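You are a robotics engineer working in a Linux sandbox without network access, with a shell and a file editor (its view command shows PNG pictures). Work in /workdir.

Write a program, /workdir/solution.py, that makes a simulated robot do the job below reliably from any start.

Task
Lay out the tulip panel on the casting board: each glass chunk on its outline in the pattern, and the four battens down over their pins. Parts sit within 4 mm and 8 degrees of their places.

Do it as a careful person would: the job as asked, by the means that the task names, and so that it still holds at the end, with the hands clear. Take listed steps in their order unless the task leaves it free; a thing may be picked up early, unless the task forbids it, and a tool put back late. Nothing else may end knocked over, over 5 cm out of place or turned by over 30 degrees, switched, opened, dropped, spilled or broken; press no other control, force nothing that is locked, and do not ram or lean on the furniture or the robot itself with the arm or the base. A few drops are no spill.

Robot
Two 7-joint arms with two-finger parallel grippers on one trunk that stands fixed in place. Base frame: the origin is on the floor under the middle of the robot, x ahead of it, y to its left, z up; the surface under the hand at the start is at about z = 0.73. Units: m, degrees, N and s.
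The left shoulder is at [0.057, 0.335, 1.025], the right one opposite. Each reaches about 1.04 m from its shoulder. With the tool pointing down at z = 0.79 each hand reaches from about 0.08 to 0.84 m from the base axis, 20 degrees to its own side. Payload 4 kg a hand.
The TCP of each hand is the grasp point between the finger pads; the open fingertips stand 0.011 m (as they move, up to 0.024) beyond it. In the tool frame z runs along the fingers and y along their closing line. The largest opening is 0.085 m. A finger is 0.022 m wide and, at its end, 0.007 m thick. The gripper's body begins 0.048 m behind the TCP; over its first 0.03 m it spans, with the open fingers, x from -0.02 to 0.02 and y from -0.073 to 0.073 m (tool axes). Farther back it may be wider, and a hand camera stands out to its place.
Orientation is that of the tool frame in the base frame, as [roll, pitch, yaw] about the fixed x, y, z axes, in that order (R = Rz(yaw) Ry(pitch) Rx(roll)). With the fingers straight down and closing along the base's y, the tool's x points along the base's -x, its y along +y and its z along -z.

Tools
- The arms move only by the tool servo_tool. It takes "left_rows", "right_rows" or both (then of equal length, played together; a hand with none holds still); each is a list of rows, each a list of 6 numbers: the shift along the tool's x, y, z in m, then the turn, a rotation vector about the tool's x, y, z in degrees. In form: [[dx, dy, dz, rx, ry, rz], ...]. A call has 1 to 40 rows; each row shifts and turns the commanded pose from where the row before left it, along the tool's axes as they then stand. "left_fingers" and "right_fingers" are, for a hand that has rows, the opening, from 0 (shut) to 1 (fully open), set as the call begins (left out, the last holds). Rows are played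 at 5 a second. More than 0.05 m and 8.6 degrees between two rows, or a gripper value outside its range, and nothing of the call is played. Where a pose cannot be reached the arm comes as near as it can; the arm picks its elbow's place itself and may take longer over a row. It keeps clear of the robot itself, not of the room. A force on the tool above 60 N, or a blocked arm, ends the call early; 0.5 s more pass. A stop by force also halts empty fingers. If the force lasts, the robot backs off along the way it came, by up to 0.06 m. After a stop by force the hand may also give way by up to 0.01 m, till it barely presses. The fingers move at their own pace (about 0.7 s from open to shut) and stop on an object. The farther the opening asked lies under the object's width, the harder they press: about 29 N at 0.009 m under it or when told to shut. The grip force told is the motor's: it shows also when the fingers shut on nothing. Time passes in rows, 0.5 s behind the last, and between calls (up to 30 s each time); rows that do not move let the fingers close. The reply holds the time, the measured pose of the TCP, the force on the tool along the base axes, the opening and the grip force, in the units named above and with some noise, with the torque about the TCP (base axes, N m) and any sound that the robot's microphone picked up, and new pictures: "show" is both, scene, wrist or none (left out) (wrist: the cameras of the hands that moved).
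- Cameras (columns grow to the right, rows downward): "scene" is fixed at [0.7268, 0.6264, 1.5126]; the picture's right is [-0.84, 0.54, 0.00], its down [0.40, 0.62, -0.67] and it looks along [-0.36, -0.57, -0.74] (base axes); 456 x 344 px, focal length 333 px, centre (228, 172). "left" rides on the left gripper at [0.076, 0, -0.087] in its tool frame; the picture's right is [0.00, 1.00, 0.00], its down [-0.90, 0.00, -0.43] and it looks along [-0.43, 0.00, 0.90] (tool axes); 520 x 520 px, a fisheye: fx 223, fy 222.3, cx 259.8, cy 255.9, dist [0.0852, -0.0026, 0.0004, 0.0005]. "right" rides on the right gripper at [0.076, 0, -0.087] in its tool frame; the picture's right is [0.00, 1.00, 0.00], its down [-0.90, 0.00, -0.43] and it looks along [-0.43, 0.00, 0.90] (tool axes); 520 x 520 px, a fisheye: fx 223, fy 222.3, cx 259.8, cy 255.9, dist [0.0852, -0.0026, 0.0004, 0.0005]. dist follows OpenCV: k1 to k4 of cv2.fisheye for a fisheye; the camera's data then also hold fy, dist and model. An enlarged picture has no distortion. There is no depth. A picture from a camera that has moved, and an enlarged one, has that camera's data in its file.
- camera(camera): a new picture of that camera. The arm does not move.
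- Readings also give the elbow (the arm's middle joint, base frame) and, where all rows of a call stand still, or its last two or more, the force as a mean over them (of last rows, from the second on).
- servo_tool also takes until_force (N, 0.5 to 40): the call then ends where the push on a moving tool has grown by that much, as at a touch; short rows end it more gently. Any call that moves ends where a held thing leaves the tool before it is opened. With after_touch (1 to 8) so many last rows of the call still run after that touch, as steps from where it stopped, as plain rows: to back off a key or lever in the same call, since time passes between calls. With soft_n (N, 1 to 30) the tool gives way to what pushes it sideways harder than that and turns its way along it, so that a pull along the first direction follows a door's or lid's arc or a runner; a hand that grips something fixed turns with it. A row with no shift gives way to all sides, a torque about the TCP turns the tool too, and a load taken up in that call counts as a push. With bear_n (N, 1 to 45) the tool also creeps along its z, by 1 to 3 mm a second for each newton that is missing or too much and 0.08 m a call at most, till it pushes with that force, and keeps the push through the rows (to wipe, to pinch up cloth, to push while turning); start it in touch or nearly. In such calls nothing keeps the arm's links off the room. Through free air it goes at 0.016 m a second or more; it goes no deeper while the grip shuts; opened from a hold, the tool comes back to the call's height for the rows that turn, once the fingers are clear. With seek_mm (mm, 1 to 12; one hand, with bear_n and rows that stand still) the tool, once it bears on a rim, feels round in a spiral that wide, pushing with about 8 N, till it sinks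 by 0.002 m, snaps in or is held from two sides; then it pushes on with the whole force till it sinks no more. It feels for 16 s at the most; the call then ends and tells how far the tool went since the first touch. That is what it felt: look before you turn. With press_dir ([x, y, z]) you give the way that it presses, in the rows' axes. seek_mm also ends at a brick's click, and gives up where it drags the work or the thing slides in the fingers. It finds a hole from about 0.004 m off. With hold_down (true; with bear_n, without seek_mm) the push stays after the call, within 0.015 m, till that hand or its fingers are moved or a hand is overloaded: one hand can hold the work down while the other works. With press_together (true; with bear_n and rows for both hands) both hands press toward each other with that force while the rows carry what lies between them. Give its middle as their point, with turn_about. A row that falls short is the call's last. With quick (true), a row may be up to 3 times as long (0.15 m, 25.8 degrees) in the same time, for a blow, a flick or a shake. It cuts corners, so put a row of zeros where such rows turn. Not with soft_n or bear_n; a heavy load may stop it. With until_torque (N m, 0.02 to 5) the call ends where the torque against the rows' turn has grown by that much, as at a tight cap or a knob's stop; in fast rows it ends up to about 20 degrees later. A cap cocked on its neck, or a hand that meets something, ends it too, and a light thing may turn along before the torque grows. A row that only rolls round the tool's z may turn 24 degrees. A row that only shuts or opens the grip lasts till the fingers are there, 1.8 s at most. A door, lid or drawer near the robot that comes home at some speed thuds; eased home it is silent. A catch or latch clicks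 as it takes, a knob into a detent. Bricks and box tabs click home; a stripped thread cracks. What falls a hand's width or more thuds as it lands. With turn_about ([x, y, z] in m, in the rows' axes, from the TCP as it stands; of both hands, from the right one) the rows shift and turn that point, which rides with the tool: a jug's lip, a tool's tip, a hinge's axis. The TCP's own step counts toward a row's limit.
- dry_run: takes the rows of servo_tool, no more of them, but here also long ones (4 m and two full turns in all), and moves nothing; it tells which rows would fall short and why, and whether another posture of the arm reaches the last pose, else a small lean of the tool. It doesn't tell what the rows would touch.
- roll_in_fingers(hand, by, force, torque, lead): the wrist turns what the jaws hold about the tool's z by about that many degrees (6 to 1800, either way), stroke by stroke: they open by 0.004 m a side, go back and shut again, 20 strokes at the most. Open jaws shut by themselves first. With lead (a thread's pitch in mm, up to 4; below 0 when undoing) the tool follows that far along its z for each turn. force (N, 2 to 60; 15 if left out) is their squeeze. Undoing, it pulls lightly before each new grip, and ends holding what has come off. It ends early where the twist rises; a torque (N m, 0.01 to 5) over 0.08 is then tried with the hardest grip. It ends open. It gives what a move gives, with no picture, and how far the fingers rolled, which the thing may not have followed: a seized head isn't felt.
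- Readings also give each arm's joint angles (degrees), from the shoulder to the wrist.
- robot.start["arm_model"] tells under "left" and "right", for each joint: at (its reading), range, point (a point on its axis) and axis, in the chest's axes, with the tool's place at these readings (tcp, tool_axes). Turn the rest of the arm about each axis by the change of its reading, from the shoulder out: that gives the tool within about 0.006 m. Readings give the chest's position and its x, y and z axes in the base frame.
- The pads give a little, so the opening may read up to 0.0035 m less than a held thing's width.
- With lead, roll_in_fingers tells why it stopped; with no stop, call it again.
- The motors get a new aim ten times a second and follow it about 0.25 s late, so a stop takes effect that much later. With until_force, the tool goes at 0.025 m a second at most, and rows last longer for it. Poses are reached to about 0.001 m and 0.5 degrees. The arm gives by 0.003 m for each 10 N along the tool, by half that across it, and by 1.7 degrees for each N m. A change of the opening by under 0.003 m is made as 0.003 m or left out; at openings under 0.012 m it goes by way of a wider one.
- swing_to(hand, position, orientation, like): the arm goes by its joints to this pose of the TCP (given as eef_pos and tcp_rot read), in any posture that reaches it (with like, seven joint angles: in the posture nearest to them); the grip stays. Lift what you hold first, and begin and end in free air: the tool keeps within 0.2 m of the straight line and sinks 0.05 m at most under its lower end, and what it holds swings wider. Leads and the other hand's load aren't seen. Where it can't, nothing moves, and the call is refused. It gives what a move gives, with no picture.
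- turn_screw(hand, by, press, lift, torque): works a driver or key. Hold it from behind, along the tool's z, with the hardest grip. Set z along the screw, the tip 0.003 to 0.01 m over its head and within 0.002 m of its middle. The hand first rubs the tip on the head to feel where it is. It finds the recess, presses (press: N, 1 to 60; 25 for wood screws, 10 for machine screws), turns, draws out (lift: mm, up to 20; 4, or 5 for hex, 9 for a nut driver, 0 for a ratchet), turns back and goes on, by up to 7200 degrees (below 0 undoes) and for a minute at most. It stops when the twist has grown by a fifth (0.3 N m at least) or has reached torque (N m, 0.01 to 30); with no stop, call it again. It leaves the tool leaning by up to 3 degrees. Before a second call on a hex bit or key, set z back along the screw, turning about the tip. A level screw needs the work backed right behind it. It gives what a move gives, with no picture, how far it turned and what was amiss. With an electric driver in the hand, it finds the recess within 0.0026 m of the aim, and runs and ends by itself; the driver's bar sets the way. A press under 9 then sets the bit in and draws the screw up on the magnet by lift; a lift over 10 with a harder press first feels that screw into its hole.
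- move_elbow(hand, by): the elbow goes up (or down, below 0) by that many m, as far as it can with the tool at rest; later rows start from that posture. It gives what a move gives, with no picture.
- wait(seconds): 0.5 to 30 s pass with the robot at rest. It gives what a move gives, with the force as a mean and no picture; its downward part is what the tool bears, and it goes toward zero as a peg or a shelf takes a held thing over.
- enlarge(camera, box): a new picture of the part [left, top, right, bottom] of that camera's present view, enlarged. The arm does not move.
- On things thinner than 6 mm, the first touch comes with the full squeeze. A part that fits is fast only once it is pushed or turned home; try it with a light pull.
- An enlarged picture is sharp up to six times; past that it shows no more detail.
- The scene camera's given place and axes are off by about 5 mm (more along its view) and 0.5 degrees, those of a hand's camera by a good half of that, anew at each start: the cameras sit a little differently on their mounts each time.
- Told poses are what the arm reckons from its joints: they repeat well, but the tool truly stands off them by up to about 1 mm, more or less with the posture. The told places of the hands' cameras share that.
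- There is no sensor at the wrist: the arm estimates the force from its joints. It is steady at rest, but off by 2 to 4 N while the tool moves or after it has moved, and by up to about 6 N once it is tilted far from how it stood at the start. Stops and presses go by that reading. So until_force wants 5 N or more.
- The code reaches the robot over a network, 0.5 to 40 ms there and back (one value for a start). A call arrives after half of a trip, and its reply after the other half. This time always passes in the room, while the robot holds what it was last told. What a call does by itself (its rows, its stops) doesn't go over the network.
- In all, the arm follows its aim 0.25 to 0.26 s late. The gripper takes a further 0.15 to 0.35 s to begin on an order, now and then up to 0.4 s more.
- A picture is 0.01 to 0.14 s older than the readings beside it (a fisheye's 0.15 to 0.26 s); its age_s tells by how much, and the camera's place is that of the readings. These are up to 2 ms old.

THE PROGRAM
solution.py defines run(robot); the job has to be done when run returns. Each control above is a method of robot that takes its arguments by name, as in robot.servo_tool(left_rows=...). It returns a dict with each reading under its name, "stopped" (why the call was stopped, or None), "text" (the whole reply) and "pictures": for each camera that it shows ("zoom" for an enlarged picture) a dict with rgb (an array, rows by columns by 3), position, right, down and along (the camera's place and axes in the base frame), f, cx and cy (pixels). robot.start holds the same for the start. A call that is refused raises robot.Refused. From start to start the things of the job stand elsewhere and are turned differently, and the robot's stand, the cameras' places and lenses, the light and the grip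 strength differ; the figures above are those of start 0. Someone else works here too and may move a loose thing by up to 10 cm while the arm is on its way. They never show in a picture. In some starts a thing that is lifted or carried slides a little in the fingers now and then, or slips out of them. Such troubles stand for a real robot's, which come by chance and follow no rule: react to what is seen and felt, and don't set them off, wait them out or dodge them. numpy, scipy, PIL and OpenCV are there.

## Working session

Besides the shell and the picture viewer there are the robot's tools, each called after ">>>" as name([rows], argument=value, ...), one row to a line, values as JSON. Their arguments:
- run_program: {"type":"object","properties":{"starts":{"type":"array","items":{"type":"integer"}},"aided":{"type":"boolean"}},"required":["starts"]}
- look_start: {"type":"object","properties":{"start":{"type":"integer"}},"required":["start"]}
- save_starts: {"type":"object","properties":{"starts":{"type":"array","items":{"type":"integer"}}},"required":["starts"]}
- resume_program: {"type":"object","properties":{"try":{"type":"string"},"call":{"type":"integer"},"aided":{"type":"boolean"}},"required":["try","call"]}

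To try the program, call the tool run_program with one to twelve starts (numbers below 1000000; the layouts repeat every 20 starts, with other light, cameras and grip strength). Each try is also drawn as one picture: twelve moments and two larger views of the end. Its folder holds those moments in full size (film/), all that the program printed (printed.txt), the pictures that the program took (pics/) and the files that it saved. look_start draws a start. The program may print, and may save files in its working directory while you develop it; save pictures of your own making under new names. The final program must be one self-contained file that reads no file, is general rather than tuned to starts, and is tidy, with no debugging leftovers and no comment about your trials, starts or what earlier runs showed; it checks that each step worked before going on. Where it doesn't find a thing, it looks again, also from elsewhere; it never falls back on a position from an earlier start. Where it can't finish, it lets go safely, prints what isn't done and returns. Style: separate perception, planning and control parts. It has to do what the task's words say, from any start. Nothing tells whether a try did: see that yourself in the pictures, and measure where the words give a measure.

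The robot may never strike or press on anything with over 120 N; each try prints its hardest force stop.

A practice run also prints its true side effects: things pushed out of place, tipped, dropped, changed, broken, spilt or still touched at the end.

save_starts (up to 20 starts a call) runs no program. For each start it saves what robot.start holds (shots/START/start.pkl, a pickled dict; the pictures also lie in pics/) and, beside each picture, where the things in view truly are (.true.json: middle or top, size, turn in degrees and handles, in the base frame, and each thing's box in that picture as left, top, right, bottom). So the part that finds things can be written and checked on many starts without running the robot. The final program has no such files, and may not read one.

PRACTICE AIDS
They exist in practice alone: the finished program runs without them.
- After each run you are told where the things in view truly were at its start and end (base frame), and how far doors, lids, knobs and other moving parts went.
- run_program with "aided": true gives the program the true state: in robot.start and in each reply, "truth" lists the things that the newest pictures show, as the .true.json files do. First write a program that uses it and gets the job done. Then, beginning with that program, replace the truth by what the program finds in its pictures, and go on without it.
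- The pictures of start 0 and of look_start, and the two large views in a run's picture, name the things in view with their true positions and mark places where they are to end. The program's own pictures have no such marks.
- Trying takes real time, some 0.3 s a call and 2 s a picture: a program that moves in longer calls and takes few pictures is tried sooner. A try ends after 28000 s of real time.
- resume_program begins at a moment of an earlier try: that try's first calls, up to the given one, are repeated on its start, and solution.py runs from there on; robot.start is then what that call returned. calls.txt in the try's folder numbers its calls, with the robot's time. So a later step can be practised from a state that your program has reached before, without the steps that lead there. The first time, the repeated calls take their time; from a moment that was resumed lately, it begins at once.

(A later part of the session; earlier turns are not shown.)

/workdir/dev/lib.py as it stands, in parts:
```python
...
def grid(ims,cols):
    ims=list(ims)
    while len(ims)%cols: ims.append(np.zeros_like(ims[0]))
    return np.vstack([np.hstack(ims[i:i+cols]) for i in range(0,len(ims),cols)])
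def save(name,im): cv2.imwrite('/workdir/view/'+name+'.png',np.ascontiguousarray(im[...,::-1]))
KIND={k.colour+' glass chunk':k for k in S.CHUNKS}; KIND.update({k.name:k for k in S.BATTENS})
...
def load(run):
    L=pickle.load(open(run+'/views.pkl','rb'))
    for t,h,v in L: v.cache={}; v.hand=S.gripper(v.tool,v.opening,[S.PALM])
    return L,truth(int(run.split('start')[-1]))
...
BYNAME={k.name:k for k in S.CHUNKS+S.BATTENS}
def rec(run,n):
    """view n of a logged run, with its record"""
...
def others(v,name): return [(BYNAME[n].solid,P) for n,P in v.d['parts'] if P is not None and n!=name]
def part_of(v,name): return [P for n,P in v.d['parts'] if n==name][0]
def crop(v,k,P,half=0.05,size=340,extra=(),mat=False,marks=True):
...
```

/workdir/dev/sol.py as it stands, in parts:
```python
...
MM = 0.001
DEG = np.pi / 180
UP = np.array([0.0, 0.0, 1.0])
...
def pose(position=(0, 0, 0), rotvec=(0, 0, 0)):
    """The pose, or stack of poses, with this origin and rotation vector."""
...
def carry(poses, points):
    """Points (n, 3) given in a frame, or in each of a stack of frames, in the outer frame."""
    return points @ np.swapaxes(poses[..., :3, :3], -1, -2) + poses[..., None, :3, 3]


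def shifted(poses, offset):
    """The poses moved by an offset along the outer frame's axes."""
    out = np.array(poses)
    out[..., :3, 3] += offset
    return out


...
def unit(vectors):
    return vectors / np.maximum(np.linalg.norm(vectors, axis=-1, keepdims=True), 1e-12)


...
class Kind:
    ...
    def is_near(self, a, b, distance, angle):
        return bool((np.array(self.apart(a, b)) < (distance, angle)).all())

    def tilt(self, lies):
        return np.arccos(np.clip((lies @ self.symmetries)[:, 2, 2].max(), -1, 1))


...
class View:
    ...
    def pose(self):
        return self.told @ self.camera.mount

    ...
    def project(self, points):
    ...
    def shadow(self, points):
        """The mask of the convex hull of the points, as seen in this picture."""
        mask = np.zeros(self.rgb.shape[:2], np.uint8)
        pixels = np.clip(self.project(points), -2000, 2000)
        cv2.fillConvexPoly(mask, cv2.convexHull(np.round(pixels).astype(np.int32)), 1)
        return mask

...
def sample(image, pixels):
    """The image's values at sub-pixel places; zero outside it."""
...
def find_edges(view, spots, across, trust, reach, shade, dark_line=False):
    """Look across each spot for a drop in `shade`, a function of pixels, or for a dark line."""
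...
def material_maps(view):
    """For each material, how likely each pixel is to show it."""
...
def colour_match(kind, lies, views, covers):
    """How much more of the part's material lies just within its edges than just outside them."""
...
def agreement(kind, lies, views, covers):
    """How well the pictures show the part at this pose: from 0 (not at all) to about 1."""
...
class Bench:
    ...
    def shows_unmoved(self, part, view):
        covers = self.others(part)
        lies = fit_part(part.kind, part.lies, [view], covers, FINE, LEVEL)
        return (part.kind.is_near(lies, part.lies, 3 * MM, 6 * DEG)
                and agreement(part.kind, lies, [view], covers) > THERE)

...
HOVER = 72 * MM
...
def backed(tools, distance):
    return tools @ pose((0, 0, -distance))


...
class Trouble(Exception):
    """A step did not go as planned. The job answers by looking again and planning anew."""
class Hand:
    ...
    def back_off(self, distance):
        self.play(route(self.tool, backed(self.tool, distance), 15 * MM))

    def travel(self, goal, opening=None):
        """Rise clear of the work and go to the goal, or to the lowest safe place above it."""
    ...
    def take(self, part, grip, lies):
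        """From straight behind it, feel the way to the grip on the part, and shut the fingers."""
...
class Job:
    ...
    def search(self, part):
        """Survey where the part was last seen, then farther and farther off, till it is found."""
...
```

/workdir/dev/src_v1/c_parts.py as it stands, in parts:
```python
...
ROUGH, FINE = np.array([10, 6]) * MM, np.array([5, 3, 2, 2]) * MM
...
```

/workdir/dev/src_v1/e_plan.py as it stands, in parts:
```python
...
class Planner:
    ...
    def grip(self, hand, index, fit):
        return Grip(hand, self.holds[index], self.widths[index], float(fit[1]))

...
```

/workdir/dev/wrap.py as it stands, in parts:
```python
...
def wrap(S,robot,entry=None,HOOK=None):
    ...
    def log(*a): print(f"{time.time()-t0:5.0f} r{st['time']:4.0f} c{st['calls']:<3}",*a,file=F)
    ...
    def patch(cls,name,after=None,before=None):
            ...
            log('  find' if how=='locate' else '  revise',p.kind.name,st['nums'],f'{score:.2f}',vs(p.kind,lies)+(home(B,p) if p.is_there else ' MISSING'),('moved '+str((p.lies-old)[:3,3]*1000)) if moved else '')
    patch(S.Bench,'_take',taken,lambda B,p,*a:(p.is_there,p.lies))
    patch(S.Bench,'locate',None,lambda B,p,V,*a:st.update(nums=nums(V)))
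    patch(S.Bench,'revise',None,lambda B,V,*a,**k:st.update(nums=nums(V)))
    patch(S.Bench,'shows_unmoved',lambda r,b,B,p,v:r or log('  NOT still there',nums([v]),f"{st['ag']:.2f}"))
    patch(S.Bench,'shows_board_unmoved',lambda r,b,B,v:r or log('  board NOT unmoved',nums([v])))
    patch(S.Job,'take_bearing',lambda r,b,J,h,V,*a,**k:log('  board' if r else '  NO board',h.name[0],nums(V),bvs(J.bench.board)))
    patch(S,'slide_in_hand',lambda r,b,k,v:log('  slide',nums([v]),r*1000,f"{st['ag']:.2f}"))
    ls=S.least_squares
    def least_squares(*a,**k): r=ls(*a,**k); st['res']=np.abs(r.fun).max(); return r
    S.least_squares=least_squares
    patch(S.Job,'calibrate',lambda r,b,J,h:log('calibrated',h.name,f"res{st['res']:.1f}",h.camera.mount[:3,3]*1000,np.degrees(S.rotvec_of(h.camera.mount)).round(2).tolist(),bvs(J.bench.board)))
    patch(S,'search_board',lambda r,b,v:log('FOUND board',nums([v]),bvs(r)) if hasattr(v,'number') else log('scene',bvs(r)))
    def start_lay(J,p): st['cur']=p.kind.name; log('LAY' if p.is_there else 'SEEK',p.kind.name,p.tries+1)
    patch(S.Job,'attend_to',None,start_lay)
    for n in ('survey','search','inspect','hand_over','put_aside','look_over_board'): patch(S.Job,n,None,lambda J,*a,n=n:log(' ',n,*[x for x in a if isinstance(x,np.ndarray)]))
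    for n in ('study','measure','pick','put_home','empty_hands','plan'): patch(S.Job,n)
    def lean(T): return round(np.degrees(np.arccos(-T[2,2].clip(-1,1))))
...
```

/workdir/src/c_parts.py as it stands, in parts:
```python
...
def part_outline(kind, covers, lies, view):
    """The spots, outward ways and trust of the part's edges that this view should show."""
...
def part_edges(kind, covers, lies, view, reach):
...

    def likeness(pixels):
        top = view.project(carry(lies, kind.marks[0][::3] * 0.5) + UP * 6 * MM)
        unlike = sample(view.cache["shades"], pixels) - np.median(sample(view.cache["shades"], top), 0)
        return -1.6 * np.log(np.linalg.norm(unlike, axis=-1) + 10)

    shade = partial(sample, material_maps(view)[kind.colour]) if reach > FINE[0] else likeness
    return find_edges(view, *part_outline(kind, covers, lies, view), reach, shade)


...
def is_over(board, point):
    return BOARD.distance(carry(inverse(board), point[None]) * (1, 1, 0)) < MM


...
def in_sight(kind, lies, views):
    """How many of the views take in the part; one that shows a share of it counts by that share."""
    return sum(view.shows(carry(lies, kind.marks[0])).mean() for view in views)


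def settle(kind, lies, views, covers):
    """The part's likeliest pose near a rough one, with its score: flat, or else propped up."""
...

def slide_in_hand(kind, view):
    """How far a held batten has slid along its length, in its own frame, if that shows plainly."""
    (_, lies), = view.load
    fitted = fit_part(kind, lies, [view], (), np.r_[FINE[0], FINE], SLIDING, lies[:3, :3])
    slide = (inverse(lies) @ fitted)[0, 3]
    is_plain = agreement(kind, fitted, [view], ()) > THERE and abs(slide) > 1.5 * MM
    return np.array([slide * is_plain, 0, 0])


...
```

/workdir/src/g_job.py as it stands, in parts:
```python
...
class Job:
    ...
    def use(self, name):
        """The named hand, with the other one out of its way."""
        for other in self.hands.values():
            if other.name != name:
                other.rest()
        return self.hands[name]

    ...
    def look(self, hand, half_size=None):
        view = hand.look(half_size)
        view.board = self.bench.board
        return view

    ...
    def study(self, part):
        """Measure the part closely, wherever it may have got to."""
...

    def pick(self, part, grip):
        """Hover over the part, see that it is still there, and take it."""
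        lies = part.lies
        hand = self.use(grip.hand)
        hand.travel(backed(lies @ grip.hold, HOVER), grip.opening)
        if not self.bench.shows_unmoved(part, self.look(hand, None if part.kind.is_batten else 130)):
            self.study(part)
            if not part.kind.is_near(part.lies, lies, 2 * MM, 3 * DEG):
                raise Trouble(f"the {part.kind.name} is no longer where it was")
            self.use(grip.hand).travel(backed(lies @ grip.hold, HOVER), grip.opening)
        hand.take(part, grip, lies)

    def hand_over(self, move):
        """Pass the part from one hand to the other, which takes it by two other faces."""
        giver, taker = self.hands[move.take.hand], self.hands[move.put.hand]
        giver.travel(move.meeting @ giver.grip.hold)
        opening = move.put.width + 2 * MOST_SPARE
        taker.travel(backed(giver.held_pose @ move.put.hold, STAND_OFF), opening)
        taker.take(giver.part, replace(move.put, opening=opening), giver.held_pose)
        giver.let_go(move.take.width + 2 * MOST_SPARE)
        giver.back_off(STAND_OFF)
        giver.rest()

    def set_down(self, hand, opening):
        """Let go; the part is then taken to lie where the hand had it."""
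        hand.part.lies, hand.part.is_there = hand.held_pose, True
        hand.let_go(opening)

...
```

View /workdir/view/a.png

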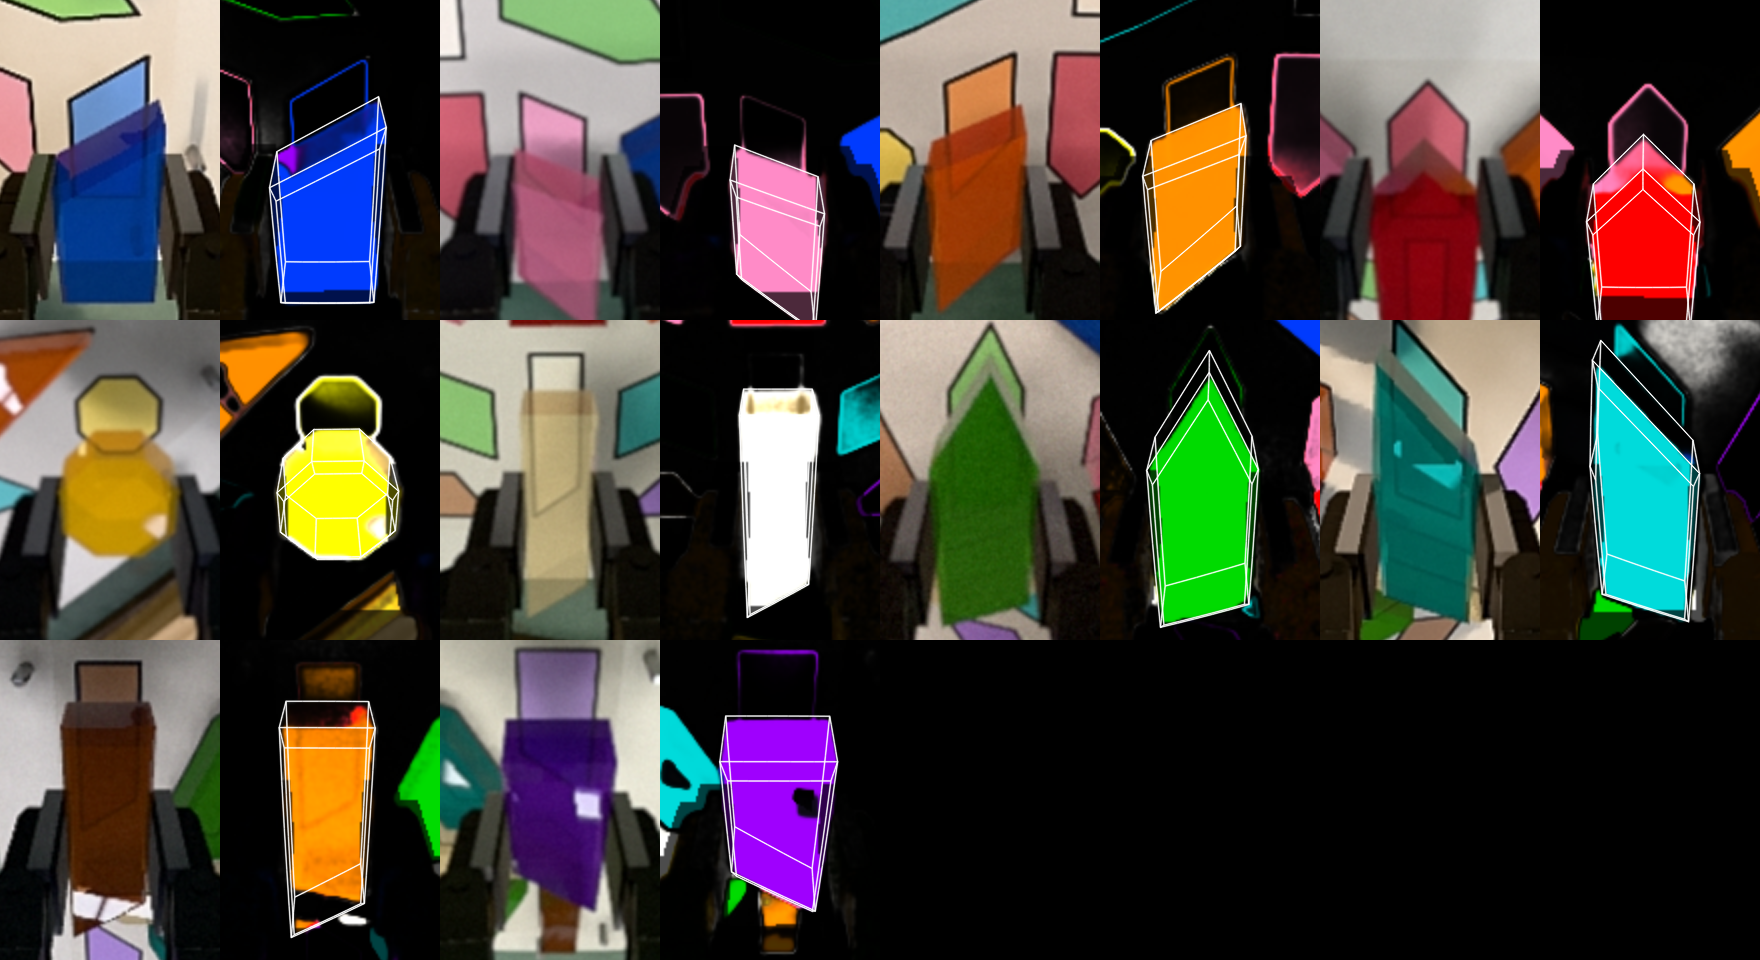

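```bash
cd /workdir/dev; cat > t_hand2.py <<'E'
from lib import *
cv2.setNumThreads(1)
I=pickle.load(open('hand_items.pkl','rb')); D=np.arange(-50,51)*0.003; out=[]
for it in I:
    v=rec(*it); k=BYNAME[v.d['load'][0]]; P=v.load[0][1]; tool=v.d['tool']; along=S.unit(np.cross(tool[:3,1],S.UP))
    cm=np.array([S.colour_match(k,S.shifted(P,along*d),[v],()) for d in D])
    M=(S.material_maps(v)[k.colour]-0.4)*v.clear
    ov=np.array([(M*v.shadow(S.carry(S.shifted(P,along*d),k.solid.corners))).sum() for d in D])
    out.append((it,k.name,cm,ov/abs(ov).max()))
pickle.dump(out,open('hand2.pkl','wb'))
for j,nm in((2,'cm'),(3,'ov')):
    print(nm)
    for name in BYNAME:
        A=np.array([o[j] for o in out if o[1]==name and o[0]!=('/workdir/runs/018_start62',96)])
        best=D[A.argmax(1)]*1000
        def stat(c):
            near=abs(D-c)<=0.0061; far=(abs(D-c)>=0.012)&(abs(D-c)<0.1); return A[:,far].max(1)-A[:,near].max(1)
        print(' ',name[:8],'best',best.min(),best.max(),'false max %.2f'%stat(0).max(),'detect min/med',*[f'{c*1000:.0f}:{stat(c).min():.2f}/{np.median(stat(c)):.2f}' for c in(-0.048,-0.021,0.021,0.048)])
o=[o for o in out if o[0]==('/workdir/runs/018_start62',96)][0]; print(D[o[2].argmax()],o[2].max(),o[2][50],D[o[3].argmax()],o[3][50])
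E
python t_hand2.py
```

```text
cm
  blue chu best 0.0 6.0 false max -0.09 detect min/med -48:0.50/0.57 -21:0.41/0.52 21:0.13/0.25 48:0.30/0.39
  pink chu best 0.0 3.0 false max -0.29 detect min/med -48:0.65/0.70 -21:0.32/0.40 21:0.30/0.42 48:0.38/0.67
  orange c best -3.0 0.0 false max -0.14 detect min/med -48:0.44/0.56 -21:0.28/0.40 21:0.20/0.34 48:0.39/0.50
  red chun best 0.0 6.0 false max -0.12 detect min/med -48:0.57/0.68 -21:0.14/0.41 21:0.13/0.21 48:0.29/0.71
  yellow c best 0.0 0.0 false max -0.49 detect min/med -48:0.61/0.70 -21:0.54/0.61 21:0.55/0.63 48:0.66/0.75
  cream ch best 0.0 66.0 false max 0.09 detect min/med -48:0.29/0.39 -21:0.19/0.37 21:0.04/0.11 48:0.40/0.47
  green ch best -3.0 6.0 false max -0.15 detect min/med -48:0.44/0.61 -21:0.34/0.48 21:0.20/0.27 48:0.29/0.34
  teal chu best 0.0 9.000000000000002 false max 0.05 detect min/med -48:0.39/0.55 -21:0.26/0.37 21:0.05/0.18 48:0.25/0.38
  brown ch best 0.0 9.000000000000002 false max 0.09 detect min/med -48:0.35/0.41 -21:0.29/0.39 21:0.05/0.12 48:0.25/0.35
  purple c best 0.0 3.0 false max -0.01 detect min/med -48:0.43/0.62 -21:0.26/0.52 21:0.09/0.40 48:0.35/0.46
  short ba best 0.0 111.0 false max -0.07 detect min/med -48:0.19/0.49 -21:0.14/0.43 21:0.19/0.40 48:0.18/0.49
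  long bat best 0.0 6.0 false max -0.00 detect min/med -48:0.01/0.08 -21:0.00/0.07 21:0.09/0.35 48:0.12/0.39
ov
  blue chu best 0.0 6.0 false max -0.02 detect min/med -48:0.70/0.80 -21:0.17/0.23 21:0.05/0.12 48:0.29/0.37
  pink chu best -3.0 0.0 false max -0.05 detect min/med -48:0.37/1.16 -21:0.09/0.22 21:0.07/0.36 48:0.16/0.86
  orange c best 0.0 3.0 false max -0.10 detect min/med -48:0.96/1.09 -21:0.26/0.31 21:0.16/0.21 48:0.51/0.53
  red chun best 0.0 6.0 false max -0.04 detect min/med -48:0.48/1.11 -21:0.08/0.25 21:0.07/0.19 48:0.24/0.66
  yellow c best 0.0 0.0 false max -0.18 detect min/med -48:1.14/1.35 -21:0.24/0.40 21:0.27/0.36 48:0.68/0.78
  cream ch best 0.0 9.000000000000002 false max -0.02 detect min/med -48:0.43/0.56 -21:0.08/0.16 21:0.06/0.11 48:0.28/0.34
  green ch best 0.0 6.0 false max -0.04 detect min/med -48:0.65/0.73 -21:0.14/0.22 21:0.07/0.08 48:0.29/0.32
  teal chu best 0.0 9.000000000000002 false max -0.02 detect min/med -48:0.40/0.75 -21:0.07/0.21 21:0.06/0.07 48:0.26/0.31
  brown ch best 0.0 9.000000000000002 false max 0.01 detect min/med -48:0.48/0.72 -21:0.13/0.24 21:0.03/0.05 48:0.16/0.24
  purple c best 0.0 6.0 false max -0.05 detect min/med -48:0.40/0.75 -21:0.10/0.20 21:0.08/0.12 48:0.21/0.39
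  short ba best 0.0 150.0 false max 0.23 detect min/med -48:0.27/0.71 -21:0.14/0.34 21:0.03/0.27 48:0.15/0.55
  long bat best -150.0 150.0 false max 0.51 detect min/med -48:-0.02/0.09 -21:-0.00/0.06 21:-0.02/0.08 48:0.01/0.32
-0.054 0.58154436925365 0.2796659807772976 -0.099 0.4058264
```

```bash
cd /workdir/dev; cat > t_hand2.py <<'E'
from lib import *
from multiprocessing import Pool
cv2.setNumThreads(1)
I=pickle.load(open('hand_items.pkl','rb')); D=np.arange(-75,76)*0.002
def one(it):
    v=rec(*it); k=BYNAME[v.d['load'][0]]; P=v.load[0][1]; tool=v.d['tool']; along=S.unit(np.cross(tool[:3,1],S.UP))
    cm=np.array([S.colour_match(k,S.shifted(P,along*d),[v],()) for d in D])
    ag=np.array([S.agreement(k,S.shifted(P,along*d),[v],()) for d in D])
    return it,k.name,ag,ag+cm
t=time.time(); out=Pool(2).map(one,I); print((time.time()-t)*2/len(I))
for j,nm in((2,'ag'),(3,'sum')):
    print(nm)
    for name in BYNAME:
        A=np.array([o[j] for o in out if o[1]==name and o[0]!=('/workdir/runs/018_start62',96)])
        best=D[A.argmax(1)]*1000
        def stat(c):
            near=abs(D-c)<=0.0101; far=~near&(abs(D-c)<0.1); return A[:,far].max(1)-A[:,near].max(1)
        print(' ',name[:8],'best',best.min().round(),best.max().round(),'false max %.2f'%stat(0).max(),'detect min/med',*[f'{c*1000:.0f}:{stat(c).min():.2f}/{np.median(stat(c)):.2f}' for c in(-0.048,-0.021,0.021,0.048)])
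o=[o for o in out if o[0]==('/workdir/runs/018_start62',96)][0]; print(D[o[2].argmax()],o[2].max(),o[2][75],D[o[3].argmax()],o[3].max(),o[3][75])
E
python t_hand2.py
```

```text
0.6400742284713253
ag
  blue chu best 0.0 2.0 false max -0.15 detect min/med -48:0.30/0.53 -21:0.27/0.42 21:0.15/0.25 48:0.43/0.50
  pink chu best 0.0 2.0 false max -0.18 detect min/med -48:0.33/0.57 -21:0.22/0.31 21:0.18/0.32 48:0.33/0.59
  orange c best 0.0 2.0 false max -0.34 detect min/med -48:0.51/0.59 -21:0.39/0.51 21:0.34/0.43 48:0.50/0.61
  red chun best -2.0 14.0 false max 0.07 detect min/med -48:0.26/0.45 -21:0.06/0.25 21:-0.07/0.13 48:0.26/0.44
  yellow c best -2.0 0.0 false max -0.30 detect min/med -48:0.32/0.51 -21:0.31/0.50 21:0.30/0.47 48:0.32/0.51
  cream ch best 0.0 16.0 false max 0.12 detect min/med -48:0.27/0.36 -21:0.19/0.31 21:-0.11/0.09 48:0.32/0.47
  green ch best 0.0 2.0 false max -0.16 detect min/med -48:0.36/0.45 -21:0.30/0.40 21:0.16/0.26 48:0.38/0.45
  teal chu best 0.0 10.0 false max -0.02 detect min/med -48:0.28/0.45 -21:0.20/0.39 21:0.02/0.25 48:0.22/0.51
  brown ch best 0.0 10.0 false max -0.05 detect min/med -48:0.35/0.51 -21:0.31/0.48 21:0.05/0.19 48:0.43/0.61
  purple c best 0.0 2.0 false max -0.06 detect min/med -48:0.30/0.52 -21:0.21/0.45 21:0.06/0.33 48:0.32/0.59
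  short ba best -2.0 2.0 false max -0.11 detect min/med -48:0.15/0.62 -21:0.12/0.59 21:0.15/0.57 48:0.19/0.66
  long bat best -66.0 4.0 false max 0.15 detect min/med -48:-0.07/0.20 -21:0.04/0.21 21:0.25/0.44 48:0.26/0.47
sum
  blue chu best 0.0 2.0 false max -0.26 detect min/med -48:0.82/1.09 -21:0.67/0.89 21:0.26/0.48 48:0.72/0.95
  pink chu best 0.0 2.0 false max -0.52 detect min/med -48:0.98/1.26 -21:0.52/0.64 21:0.52/0.69 48:0.67/1.22
  orange c best 0.0 2.0 false max -0.59 detect min/med -48:0.95/1.12 -21:0.68/0.92 21:0.59/0.77 48:0.99/1.04
  red chun best -2.0 4.0 false max -0.05 detect min/med -48:0.81/1.08 -21:0.18/0.56 21:0.05/0.31 48:0.61/1.00
  yellow c best -2.0 0.0 false max -0.77 detect min/med -48:0.85/1.17 -21:0.78/1.09 21:0.77/1.05 48:0.85/1.20
  cream ch best 0.0 16.0 false max 0.11 detect min/med -48:0.60/0.76 -21:0.48/0.62 21:-0.11/0.07 48:0.74/0.88
  green ch best 0.0 2.0 false max -0.35 detect min/med -48:0.83/1.04 -21:0.59/0.86 21:0.35/0.49 48:0.67/0.81
  teal chu best 0.0 10.0 false max -0.07 detect min/med -48:0.72/0.94 -21:0.41/0.73 21:0.07/0.27 48:0.58/0.80
  brown ch best 0.0 10.0 false max -0.05 detect min/med -48:0.63/0.91 -21:0.52/0.82 21:0.05/0.20 48:0.69/0.84
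  purple c best 0.0 2.0 false max -0.06 detect min/med -48:0.71/1.12 -21:0.53/0.86 21:0.06/0.70 48:0.72/1.04
  short ba best -2.0 0.0 false max -0.45 detect min/med -48:0.61/0.98 -21:0.54/0.97 21:0.57/0.92 48:0.62/1.05
  long bat best -46.0 4.0 false max 0.06 detect min/med -48:-0.05/0.29 -21:0.04/0.29 21:0.34/0.79 48:0.44/0.85
-0.054 0.7073815918717234 0.17859426329388944 -0.054 1.2889259611253734 0.45826024407118704
```

```bash
cd /workdir; python - <<'E'
def sub(f,a,b):
    s=open(f).read(); assert s.count(a)==1,(f,a,s.count(a)); open(f,'w').write(s.replace(a,b))
sub('src/c_parts.py','''def slide_in_hand(kind, view):''','''def is_held_as_meant(kind, view):
    """Whether the load shows about as well where it is meant to be as anywhere else along the jaws."""
    (_, lies), = view.load
    along, shifts = unit(np.cross(view.pose[:3, 0], UP)), np.arange(-50, 51) * 2 * MM
    scores = np.array([agreement(kind, other, [view], ()) + colour_match(kind, other, [view], ())
                       for other in pose(shifts[:, None] * along) @ lies])
    return scores[np.abs(shifts) < 11 * MM].max() > scores.max() - 0.15


def slide_in_hand(kind, view):''')
g='src/g_job.py'
s=open(g).read()
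i=s.index('    def pick(self, part, grip):'); j=s.index('    def hand_over(self, move):')
s=s[:i]+'''    def pick(self, part, grip):
        """Take the part. If a look from above or at the grip leaves a doubt, measure it again first."""
        kind, lies = part.kind, part.lies
        hand, hover = self.use(grip.hand), backed(lies @ grip.hold, HOVER)
        hand.travel(hover, grip.opening)
        if self.bench.shows_unmoved(part, self.look(hand, None if kind.is_batten else 130)):
            hand.take(part, grip, lies)
            if is_held_as_meant(kind, self.look(hand)):
                return
            self.set_down(hand, grip.opening)
            hand.back_off(HOVER)
        self.study(part)
        if not kind.is_near(part.lies, lies, 2 * MM, 3 * DEG):
            raise Trouble(f"the {kind.name} is no longer where it was")
        self.use(grip.hand).travel(hover, grip.opening)
        hand.take(part, grip, lies)

'''+s[j:]
open(g,'w').write(s)
sub('dev/wrap.py',"    ls=S.least_squares\n","    patch(S,'is_held_as_meant',lambda r,b,k,v:r or log('  NOT held as meant',nums([v])))\n    ls=S.least_squares\n")
E
cd dev; cat > t4.py <<'E'
from lib import *
ims=[]
for run,ns,name in (('018_start73',(68,69),'blue chunk'),('018_start66',(97,98),'brown chunk'),('018_start69',(47,48),'yellow chunk'),('018_start71',(39,40),'yellow chunk'),('018_start72',(129,130),'teal chunk'),('018_start69',(117,118),'purple chunk')):
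    V=[rec(run,n) for n in ns]; k=BYNAME[name]; P=part_of(V[0],name); C=others(V[0],name)
    sc,P=S.settle(k,P,V,C)
    print(run,name,'%.2f'%sc,'cm %.2f'%S.colour_match(k,P,V,C),['%.2f'%S.agreement(k,P,[v],C) for v in V],S.in_sight(k,P,V))
    for v in V: ims+=[crop(v,k,P,0.055,300),crop(v,k,P,0.055,300,mat=True,marks=False)] if v is V[0] else [crop(v,k,P,0.055,300)]
save('a',grid(ims,6))
E
python t4.py
```

```text
018_start73 blue chunk 0.20 cm 0.72 ['0.31', '0.05'] 2.0
018_start66 brown chunk 0.34 cm 0.31 ['0.56', '0.11'] 2.0
018_start69 yellow chunk 0.32 cm 0.82 ['0.52', '0.08'] 2.0
018_start71 yellow chunk 0.36 cm 0.81 ['0.62', '0.06'] 2.0
018_start72 teal chunk 0.44 cm 0.55 ['0.53', '0.30'] 2.0
018_start69 purple chunk 0.37 cm 0.89 ['0.02', '0.72'] 1.943661971830986
```

View /workdir/view/a.png

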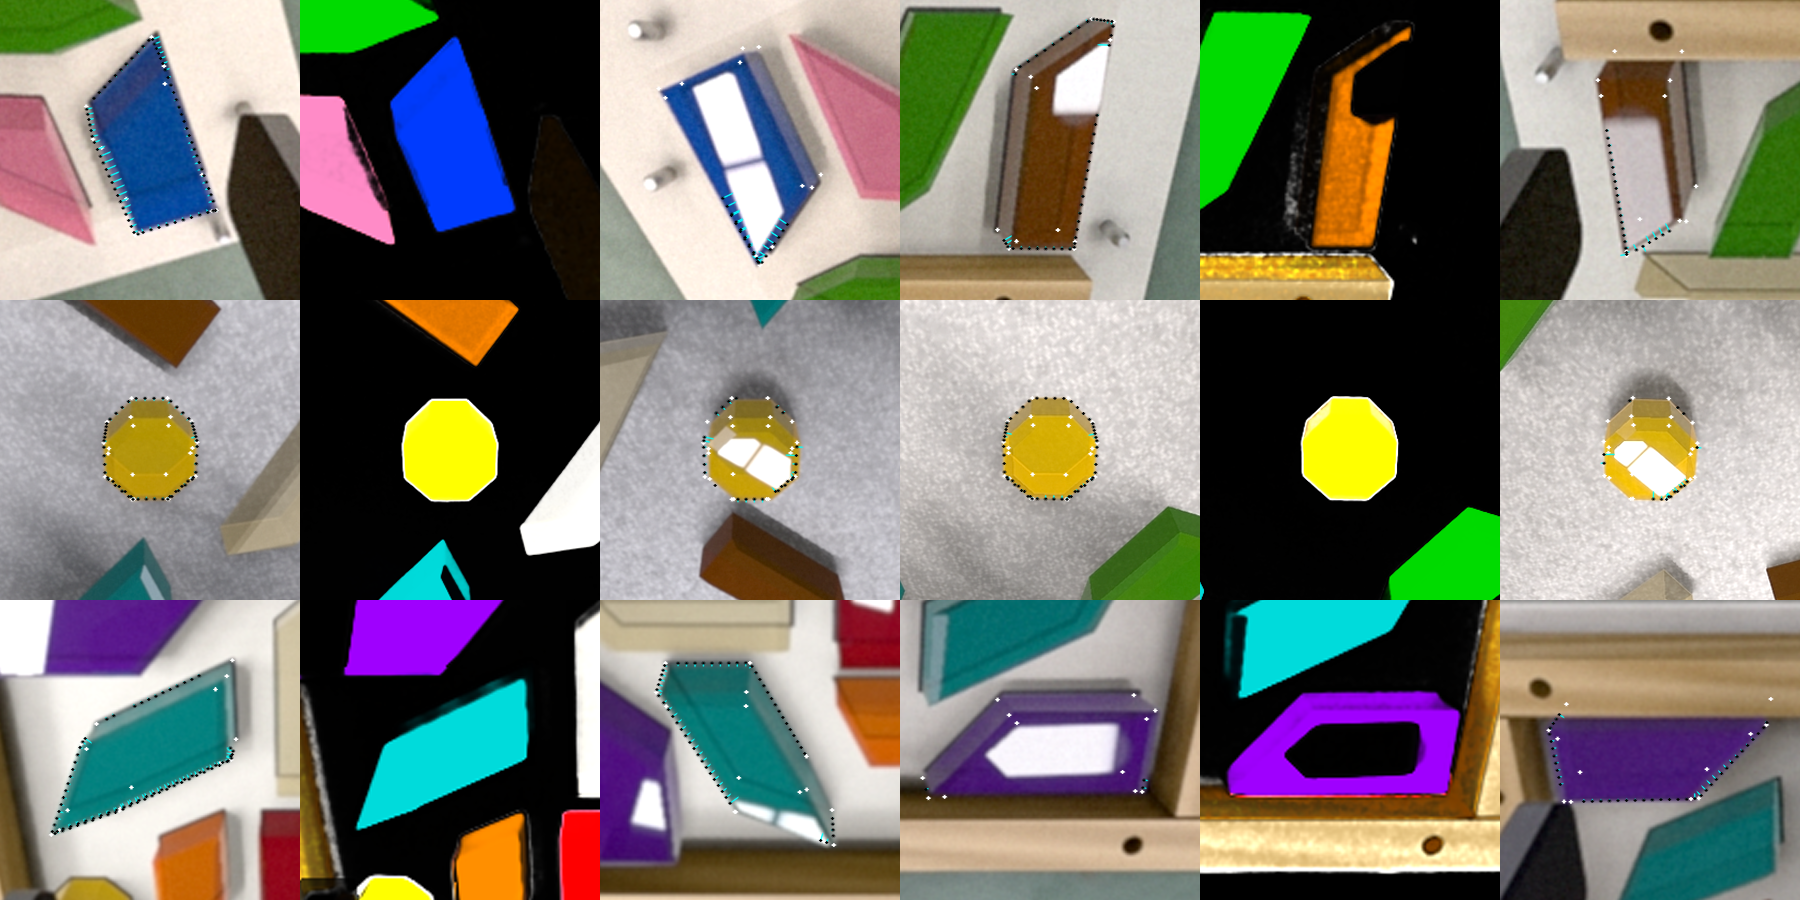

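```bash
cd /workdir; cp src/c_parts.py /tmp/c_parts_old.py; cat > dev/t_settle.py <<'E'
"""settle() on the recorded measure views of flat parts, against the truth; usage: t_settle.py tag"""
from lib import *
from multiprocessing import Pool
cv2.setNumThreads(1)
def bbmid(k,P):
    o=k.solid.outline; mid=(o.min(0)+o.max(0))/2; return S.carry(P,np.array([[*mid,0]]))[0]
def items():
    import re
    out=[]
    for run in sorted(glob.glob('/workdir/runs/018*')):
        for l in open(run+'/log.txt'):
            m=re.search(r' board [lr] v(\d+),(\d+) ',l) or re.search(r'find .* v(\d+),(\d+) ',l)
            if m: out.append((run,int(m[1]),int(m[2])))
    return sorted(set(out))
def one(it):
    V=[rec(it[0],n) for n in it[1:]]; out=[]
    target=S.carry(V[0].pose,S.UP[None]*0.2)[0]
    for i,(n,P) in enumerate(V[0].d['parts']):
        k=BYNAME[n]
        if P is None or np.linalg.norm((P[:3,3]-target)[:2])>0.08 or S.in_sight(k,P,V)<1.5: continue
        ts=[t for v in V for t in v.d['truth'] if KIND.get(t['name']) is k and t['tilt']==0 and np.linalg.norm(bbmid(k,P)-t['centre'])<0.008]
        if not ts: continue
        C=[(BYNAME[m].solid,Q) for j,(m,Q) in enumerate(V[0].d['parts']) if Q is not None and j!=i]
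        sc,F=S.settle(k,P,V,C); e=(bbmid(k,F)-ts[0]['centre'])*1000
        out.append((it,n,sc,np.linalg.norm(e),np.degrees(k.tilt(F)),S.is_over(V[0].board,P[:3,3])))
    return out
if __name__=='__main__':
    R=sum(Pool(2).map(one,items()),[]); pickle.dump(R,open(f'settle_{sys.argv[1]}.pkl','wb'))
    for nm,sel in (('glass off',lambda r:'chunk' in r[1] and not r[5]),('glass on',lambda r:'chunk' in r[1] and r[5]),('wood',lambda r:'batten' in r[1])):
        A=np.array([r[2:5] for r in R if sel(r)])
        print(nm,len(A),'score',np.percentile(A[:,0],[0,1,5,25,50]),'err',np.percentile(A[:,1],[50,90,99,100]),'tilted',(A[:,2]>1).sum())
E
cd dev; time python t_settle.py old; cd ..; python - <<'E'
def sub(f,a,b):
    s=open(f).read(); assert s.count(a)==1,(f,a,s.count(a)); open(f,'w').write(s.replace(a,b))
sub('src/c_parts.py','''    def likeness(pixels):
        top = view.project(carry(lies, kind.marks[0][::3] * 0.5) + UP * 6 * MM)
        unlike = sample(view.cache["shades"], pixels) - np.median(sample(view.cache["shades"], top), 0)
        return -1.6 * np.log(np.linalg.norm(unlike, axis=-1) + 10)

    shade = partial(sample, material_maps(view)[kind.colour]) if reach > FINE[0] else likeness
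    return find_edges(view, *part_outline(kind, covers, lies, view), reach, shade)
''','''    material, shades = (partial(sample, image) for image in (material_maps(view)[kind.colour], view.cache["shades"]))

    def likeness(pixels):
        top = view.project(carry(lies, kind.marks[0][::3] * 0.5) + UP * 6 * MM)
        free_of_glare = top[material(top) >= 0.3 * material(top).max()]
        return -1.6 * np.log(np.linalg.norm(shades(pixels) - np.median(shades(free_of_glare), 0), axis=-1) + 10)

    return find_edges(view, *part_outline(kind, covers, lies, view), reach, material if reach > FINE[0] else likeness)
''')
E
cd dev; python t_settle.py new
```

```text
glass off 104 score [0.32 0.36 0.51 0.64 0.7 ] err [0.68 1.31 1.84 3.89] tilted 1
glass on 354 score [-0.    0.34  0.48  0.67  0.74] err [0.81 1.45 3.48 9.56] tilted 2
wood 79 score [0.83 0.89 0.94 0.98 1.03] err [0.64 1.03 1.35 1.44] tilted 0
glass off 104 score [0.47 0.49 0.55 0.64 0.7 ] err [0.68 1.3  1.84 3.87] tilted 1
glass on 354 score [-0.    0.34  0.5   0.67  0.74] err [0.81 1.43 3.49 9.48] tilted 2
wood 79 score [0.92 0.92 0.95 1.   1.03] err [0.63 1.03 1.35 1.43] tilted 0
real	1m11.567s
user	2m10.125s
sys	0m7.948s
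```

```bash
cd /workdir/dev; cat > t4.py <<'E'
from lib import *
O=pickle.load(open('settle_old.pkl','rb')); N=pickle.load(open('settle_new.pkl','rb'))
ims=[]
for o,n in zip(O,N):
    if min(o[2],n[2])<0.45 or n[3]>2.2 or n[4]>1:
        print(o[0][0][-2:],o[0][1:],o[1],'%.2f %.2f err %.1f %.1f tilt %.0f'%(o[2],n[2],o[3],n[3],n[4]),n[5])
        if (n[2]<0.42 or n[3]>2.5) and len(ims)<24:
            k=BYNAME[o[1]]
            for j in o[0][1:]:
                v=rec(o[0][0],j); P=part_of(rec(o[0][0],o[0][1]),o[1]); ims.append(crop(v,k,P,0.055,280))
save('a',grid(ims,6))
E
python t4.py
```

```text
62 (97, 98) purple chunk 0.35 0.34 err 1.2 1.2 tilt 0 True
62 (99, 100) purple chunk 0.61 0.61 err 2.3 2.3 tilt 0 True
62 (103, 104) purple chunk 0.73 0.72 err 3.3 3.4 tilt 0 True
62 (110, 111) purple chunk 0.75 0.75 err 2.9 2.9 tilt 0 True
66 (39, 40) yellow chunk 0.38 0.68 err 0.6 0.3 tilt 0 False
66 (87, 88) cream chunk 0.34 0.34 err 4.1 4.1 tilt 9 True
66 (97, 98) brown chunk 0.34 0.38 err 0.3 0.9 tilt 0 True
67 (91, 92) brown chunk 0.46 0.44 err 0.6 0.4 tilt 0 True
67 (103, 104) purple chunk 0.41 0.73 err 1.1 0.5 tilt 0 True
69 (47, 48) yellow chunk 0.32 0.53 err 1.2 0.8 tilt 0 False
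69 (93, 94) cream chunk 0.54 0.54 err 4.5 4.5 tilt 0 True
69 (115, 116) red chunk -0.00 -0.00 err 2.9 2.9 tilt 0 True
69 (115, 116) cream chunk 0.00 0.00 err 9.6 9.5 tilt 0 True
69 (117, 118) purple chunk 0.37 0.75 err 2.1 2.0 tilt 0 True
71 (39, 40) yellow chunk 0.36 0.63 err 1.4 1.3 tilt 0 False
71 (45, 46) yellow chunk 0.34 0.61 err 0.8 1.5 tilt 0 True
72 (91, 92) red chunk 0.35 0.35 err 0.4 0.4 tilt 0 True
72 (95, 96) purple chunk 0.45 0.45 err 1.4 1.4 tilt 0 True
72 (111, 112) red chunk 0.33 0.33 err 1.2 1.2 tilt 0 True
72 (111, 112) teal chunk 0.43 0.43 err 0.9 0.9 tilt 0 True
72 (121, 122) cream chunk 0.52 0.52 err 3.7 3.7 tilt 8 True
72 (121, 122) teal chunk 0.43 0.43 err 0.9 0.9 tilt 0 True
72 (123, 124) teal chunk 0.43 0.43 err 0.3 0.3 tilt 0 True
73 (46, 47) yellow chunk 0.58 0.59 err 3.9 3.9 tilt 13 False
73 (106, 107) cream chunk 0.44 0.44 err 1.6 1.6 tilt 0 True
73 (130, 131) cream chunk 0.44 0.44 err 0.7 0.7 tilt 0 True
```

View /workdir/view/a.png

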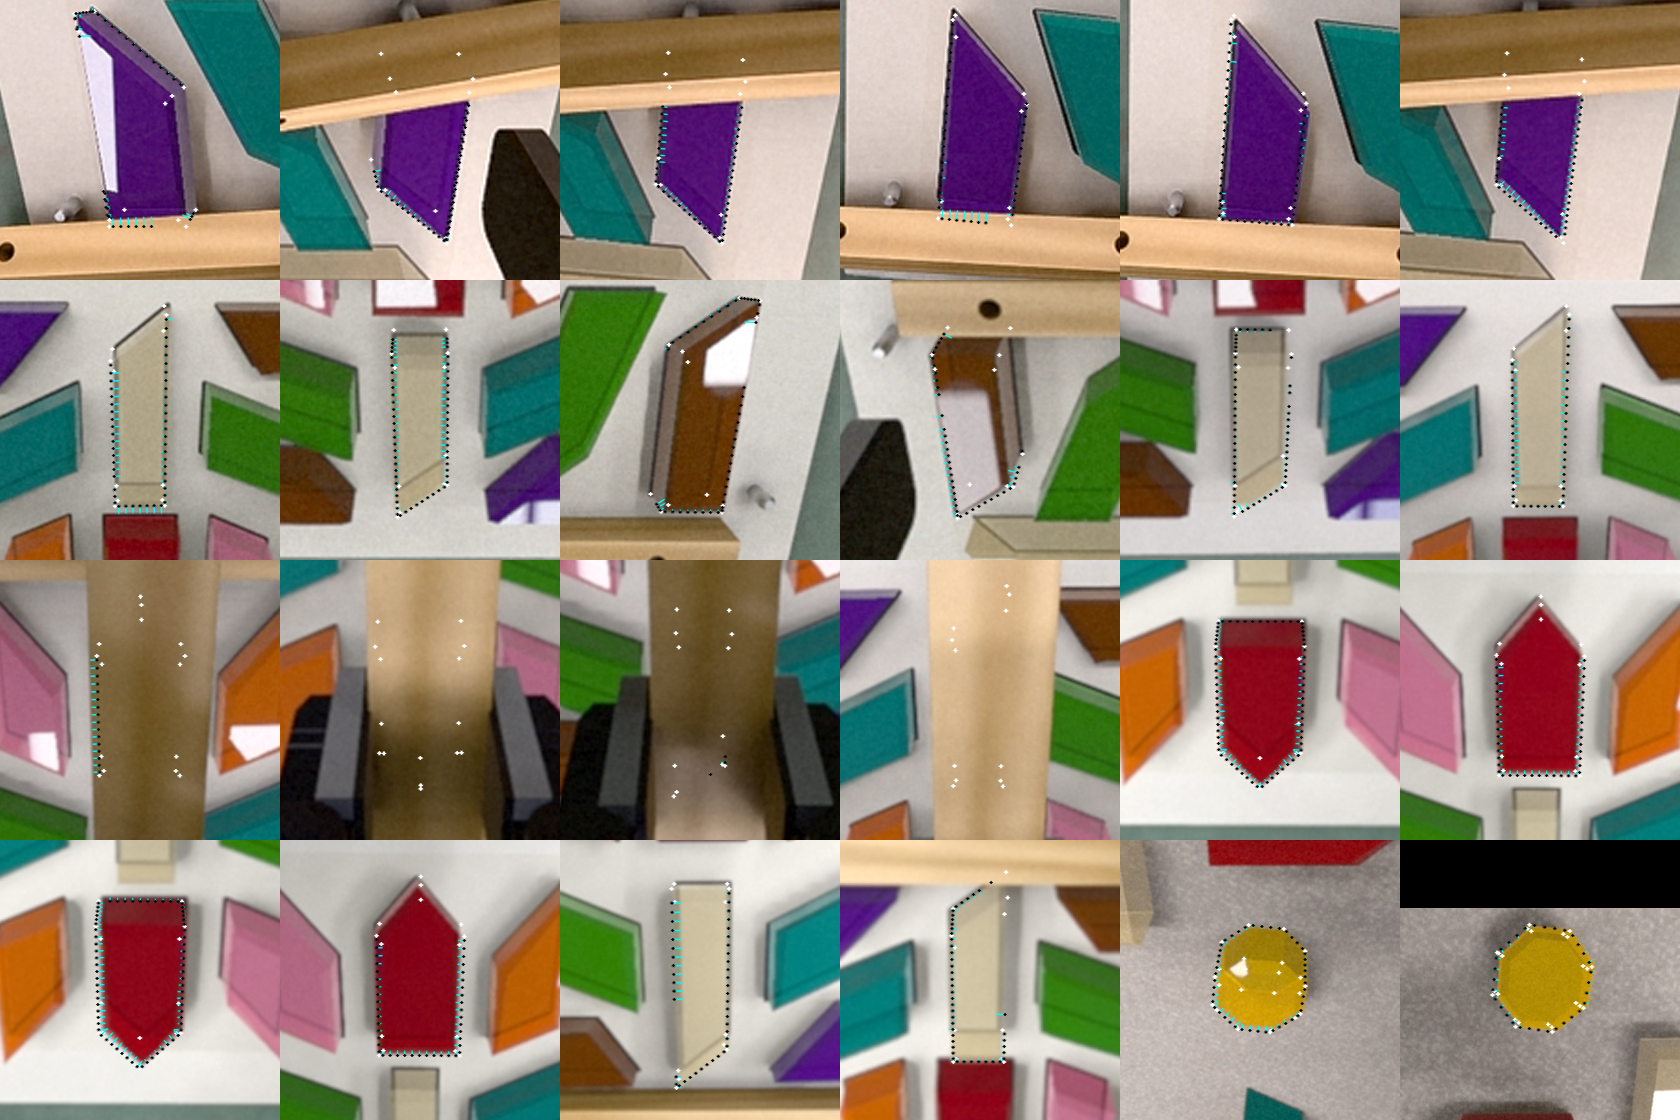

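```bash
cd /workdir; awk 'length>100{print FILENAME":"FNR": "$0}' src/*.py | sed 's/src\///'; python - <<'E'
import ast,re,glob
src=''.join(open(f).read() for f in sorted(glob.glob('/workdir/src/*.py')))
t=ast.parse(src); names=set()
for n in ast.walk(t):
    if isinstance(n,(ast.FunctionDef,ast.ClassDef)): names.add(n.name)
    if isinstance(n,ast.Name) and isinstance(n.ctx,ast.Store): names.add(n.id)
    if isinstance(n,ast.Attribute) and isinstance(n.ctx,ast.Store): names.add(n.attr)
    if isinstance(n,ast.alias): names.add(n.asname or n.name)
print([n for n in names if len(re.findall(r'\b'+n+r'\b',src))<2])
E
```

```text
a_model.py:129:         self.normals = np.vstack([-UP, UP, *(unit(np.cross(np.roll(lower, -1, 0) - lower, upper - lower))
b_view.py:8:     """One picture, with its lens, its camera's place, and the solids of its hand and of its load."""
b_view.py:55:         """1 where the picture shows the room; 0 on the hand itself and outside the lens's circle."""
b_view.py:116:         """How well each edge lies at its spot, allowing for the view as a whole being a little off."""
c_parts.py:55:         shades = np.array([*cv2.polarToCart(saturation, hue, angleInDegrees=True), brightness + 0.02])
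c_parts.py:63:             odds["other"][printed] += likelihood(shades[:, printed], ink[0], 3, ink[1], 0.06, ink[2], 1.2)
c_parts.py:108:     material, shades = (partial(sample, image) for image in (material_maps(view)[kind.colour], view.cache["shades"]))
c_parts.py:113:         return -1.6 * np.log(np.linalg.norm(shades(pixels) - np.median(shades(free_of_glare), 0), axis=-1) + 10)
c_parts.py:115:     return find_edges(view, *part_outline(kind, covers, lies, view), reach, material if reach > FINE[0] else likeness)
c_parts.py:144:     score += 0.4 * (totals[1] - 0.4 * score * (counts[1] - 2)) / counts[1]  # Holes tell top from side.
c_parts.py:179:         found.append((agreement(kind, free, views, covers) - RARITY * (1 + 2 * (abs(drop) > 4 * MM)),
c_parts.py:182:     return score * min(in_sight(kind, lies, views), 1) - RARITY * (1 - np.cos(kind.tilt(lies))), lies
c_parts.py:186:     """Whether the load shows about as well where it is meant to be as anywhere else along the jaws."""
c_plate.py:48:     """The board's print, its far rims, and the edges of its riders: (kind, pose on the board) pairs."""
c_plate.py:59:     found = [find_edges(view, spots[used], across[used], np.ones(used.sum()), reach, brightness, is_line)
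c_track.py:40:         return np.array([self.board @ place @ turn for place in kind.places for turn in kind.symmetries])
c_track.py:43:         return part.is_there and any(part.kind.is_near(part.lies, self.board @ place, distance, angle)
c_track.py:74:         """Look for the part within reach of the centre, and take its likeliest pose; gives its score."""
d_motion.py:23:     """The tool's poses, row by row, on a straight way. A part that is level at both ends stays so."""
d_motion.py:94:         """The path that strains the arm least, turning either way round, and the posture after it."""
e_plan.py:47:             tool = frame((0, 0, 0), np.cross(closing, square_on), closing) @ pose(rotvec=(0, pitch, 0))
e_plan.py:89:     return np.where((lean < MOST_LEAN) & chain.may_reach(tools), (lean / (25 * DEG)) ** 2 + far, np.inf)
e_plan.py:137:         """Free poses for the part, lying in one of these ways on the few spots nearest to a point."""
e_plan.py:187:             key = (hand, distance, *(tool[:3, :3] * 10).round().ravel(), *(tool[:3, 3] * 20).round())
e_plan.py:206:                           + strain(self.chains[hand], goals[:, None] @ self.holds) for hand in HANDS])
e_plan.py:215:                 return Move(self.grip_to_take(hand, lies, index), self.grip_to_put(hand, goal, index), goal)
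e_plan.py:229:             return Move(grip, put, goals[goal]) if self.reaches(grip.hand, (tools[goal], 0)) else None
e_plan.py:266:             if self.reaches(giver, (lies @ take, HOVER)) and self.reaches(taker, (goals[j] @ put, 0)):
f_control.py:57:         return [] if self.part is None else [(self.part.kind.solid, tools @ inverse(self.grip.hold))]
f_control.py:112:         start, above = (shifted(tool, UP * max(0, height - tool[2, 3])) for tool in (self.tool, goal))
f_control.py:137:         path = route_by(self.tool, (backed(tool, 0.7 * distance), 10 * MM), (tool, 4 * MM), (tool, MM))
f_control.py:158:                         (shifted(above, aside), 5 * MM), (above, 2 * MM), (above, MM), (below, 1.6 * MM))
f_control.py:163:         self.play([self.tool], bear_n=SEATING_FORCE, seek_mm=5, press_dir=(-self.tool[2, :3]).tolist())
f_control.py:181:         return View(picture, self.camera, gripper(self.tool, self.width, [PALM]), self.load(self.tool))
g_job.py:93:         board = self.bench.sight_board(guess, views, reaches, unsure=unsure) if len(views) > 1 else None
g_job.py:105:             if any(self.take_bearing(hand, views, guess, reaches) for reaches in (NEAR_TRACK, WIDE_TRACK)):
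g_job.py:111:         views = self.look_over_board(self.hand_for(self.bench.board[:3, 3]), np.r_[LONG_SIDES, ENDS])
g_job.py:115:         """Look over a stretch of the table from three sides, also for the parts that are missing."""
g_job.py:119:         if is_over(self.bench.board, centre) and not self.take_bearing(hand, views, self.bench.board):
g_job.py:141:         Views from both long sides do for a part that plainly lies flat; else the ends are viewed, too.
g_job.py:153:                 if is_on_board and not self.take_bearing(hand, views, self.bench.board, unsure=part):
g_job.py:179:         """Take the part. If a look from above or at the grip leaves a doubt, measure it again first."""
g_job.py:224:         """Lower the load onto its place on the board; a batten has to go right down over its pins."""
g_job.py:250:                 goals = planner.parking(self.bench.level_spots, hand.tool[:3, 3], hand.part.kind.rests[:1])
g_job.py:255:         """A move of the part to its place, or else to where that is easier; and whether it gets there."""
g_job.py:263:                 if move := planner.move(part.lies, planner.parking(self.bench.level_spots, MEETING_PLACE, rests)):
g_job.py:298:         """A missing part comes first, since it may lie in the way; then the kinds in their order."""
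g_job.py:306:         """Lay the part, or find it if it is missing. After a trouble, look round where it happened."""
[]
```

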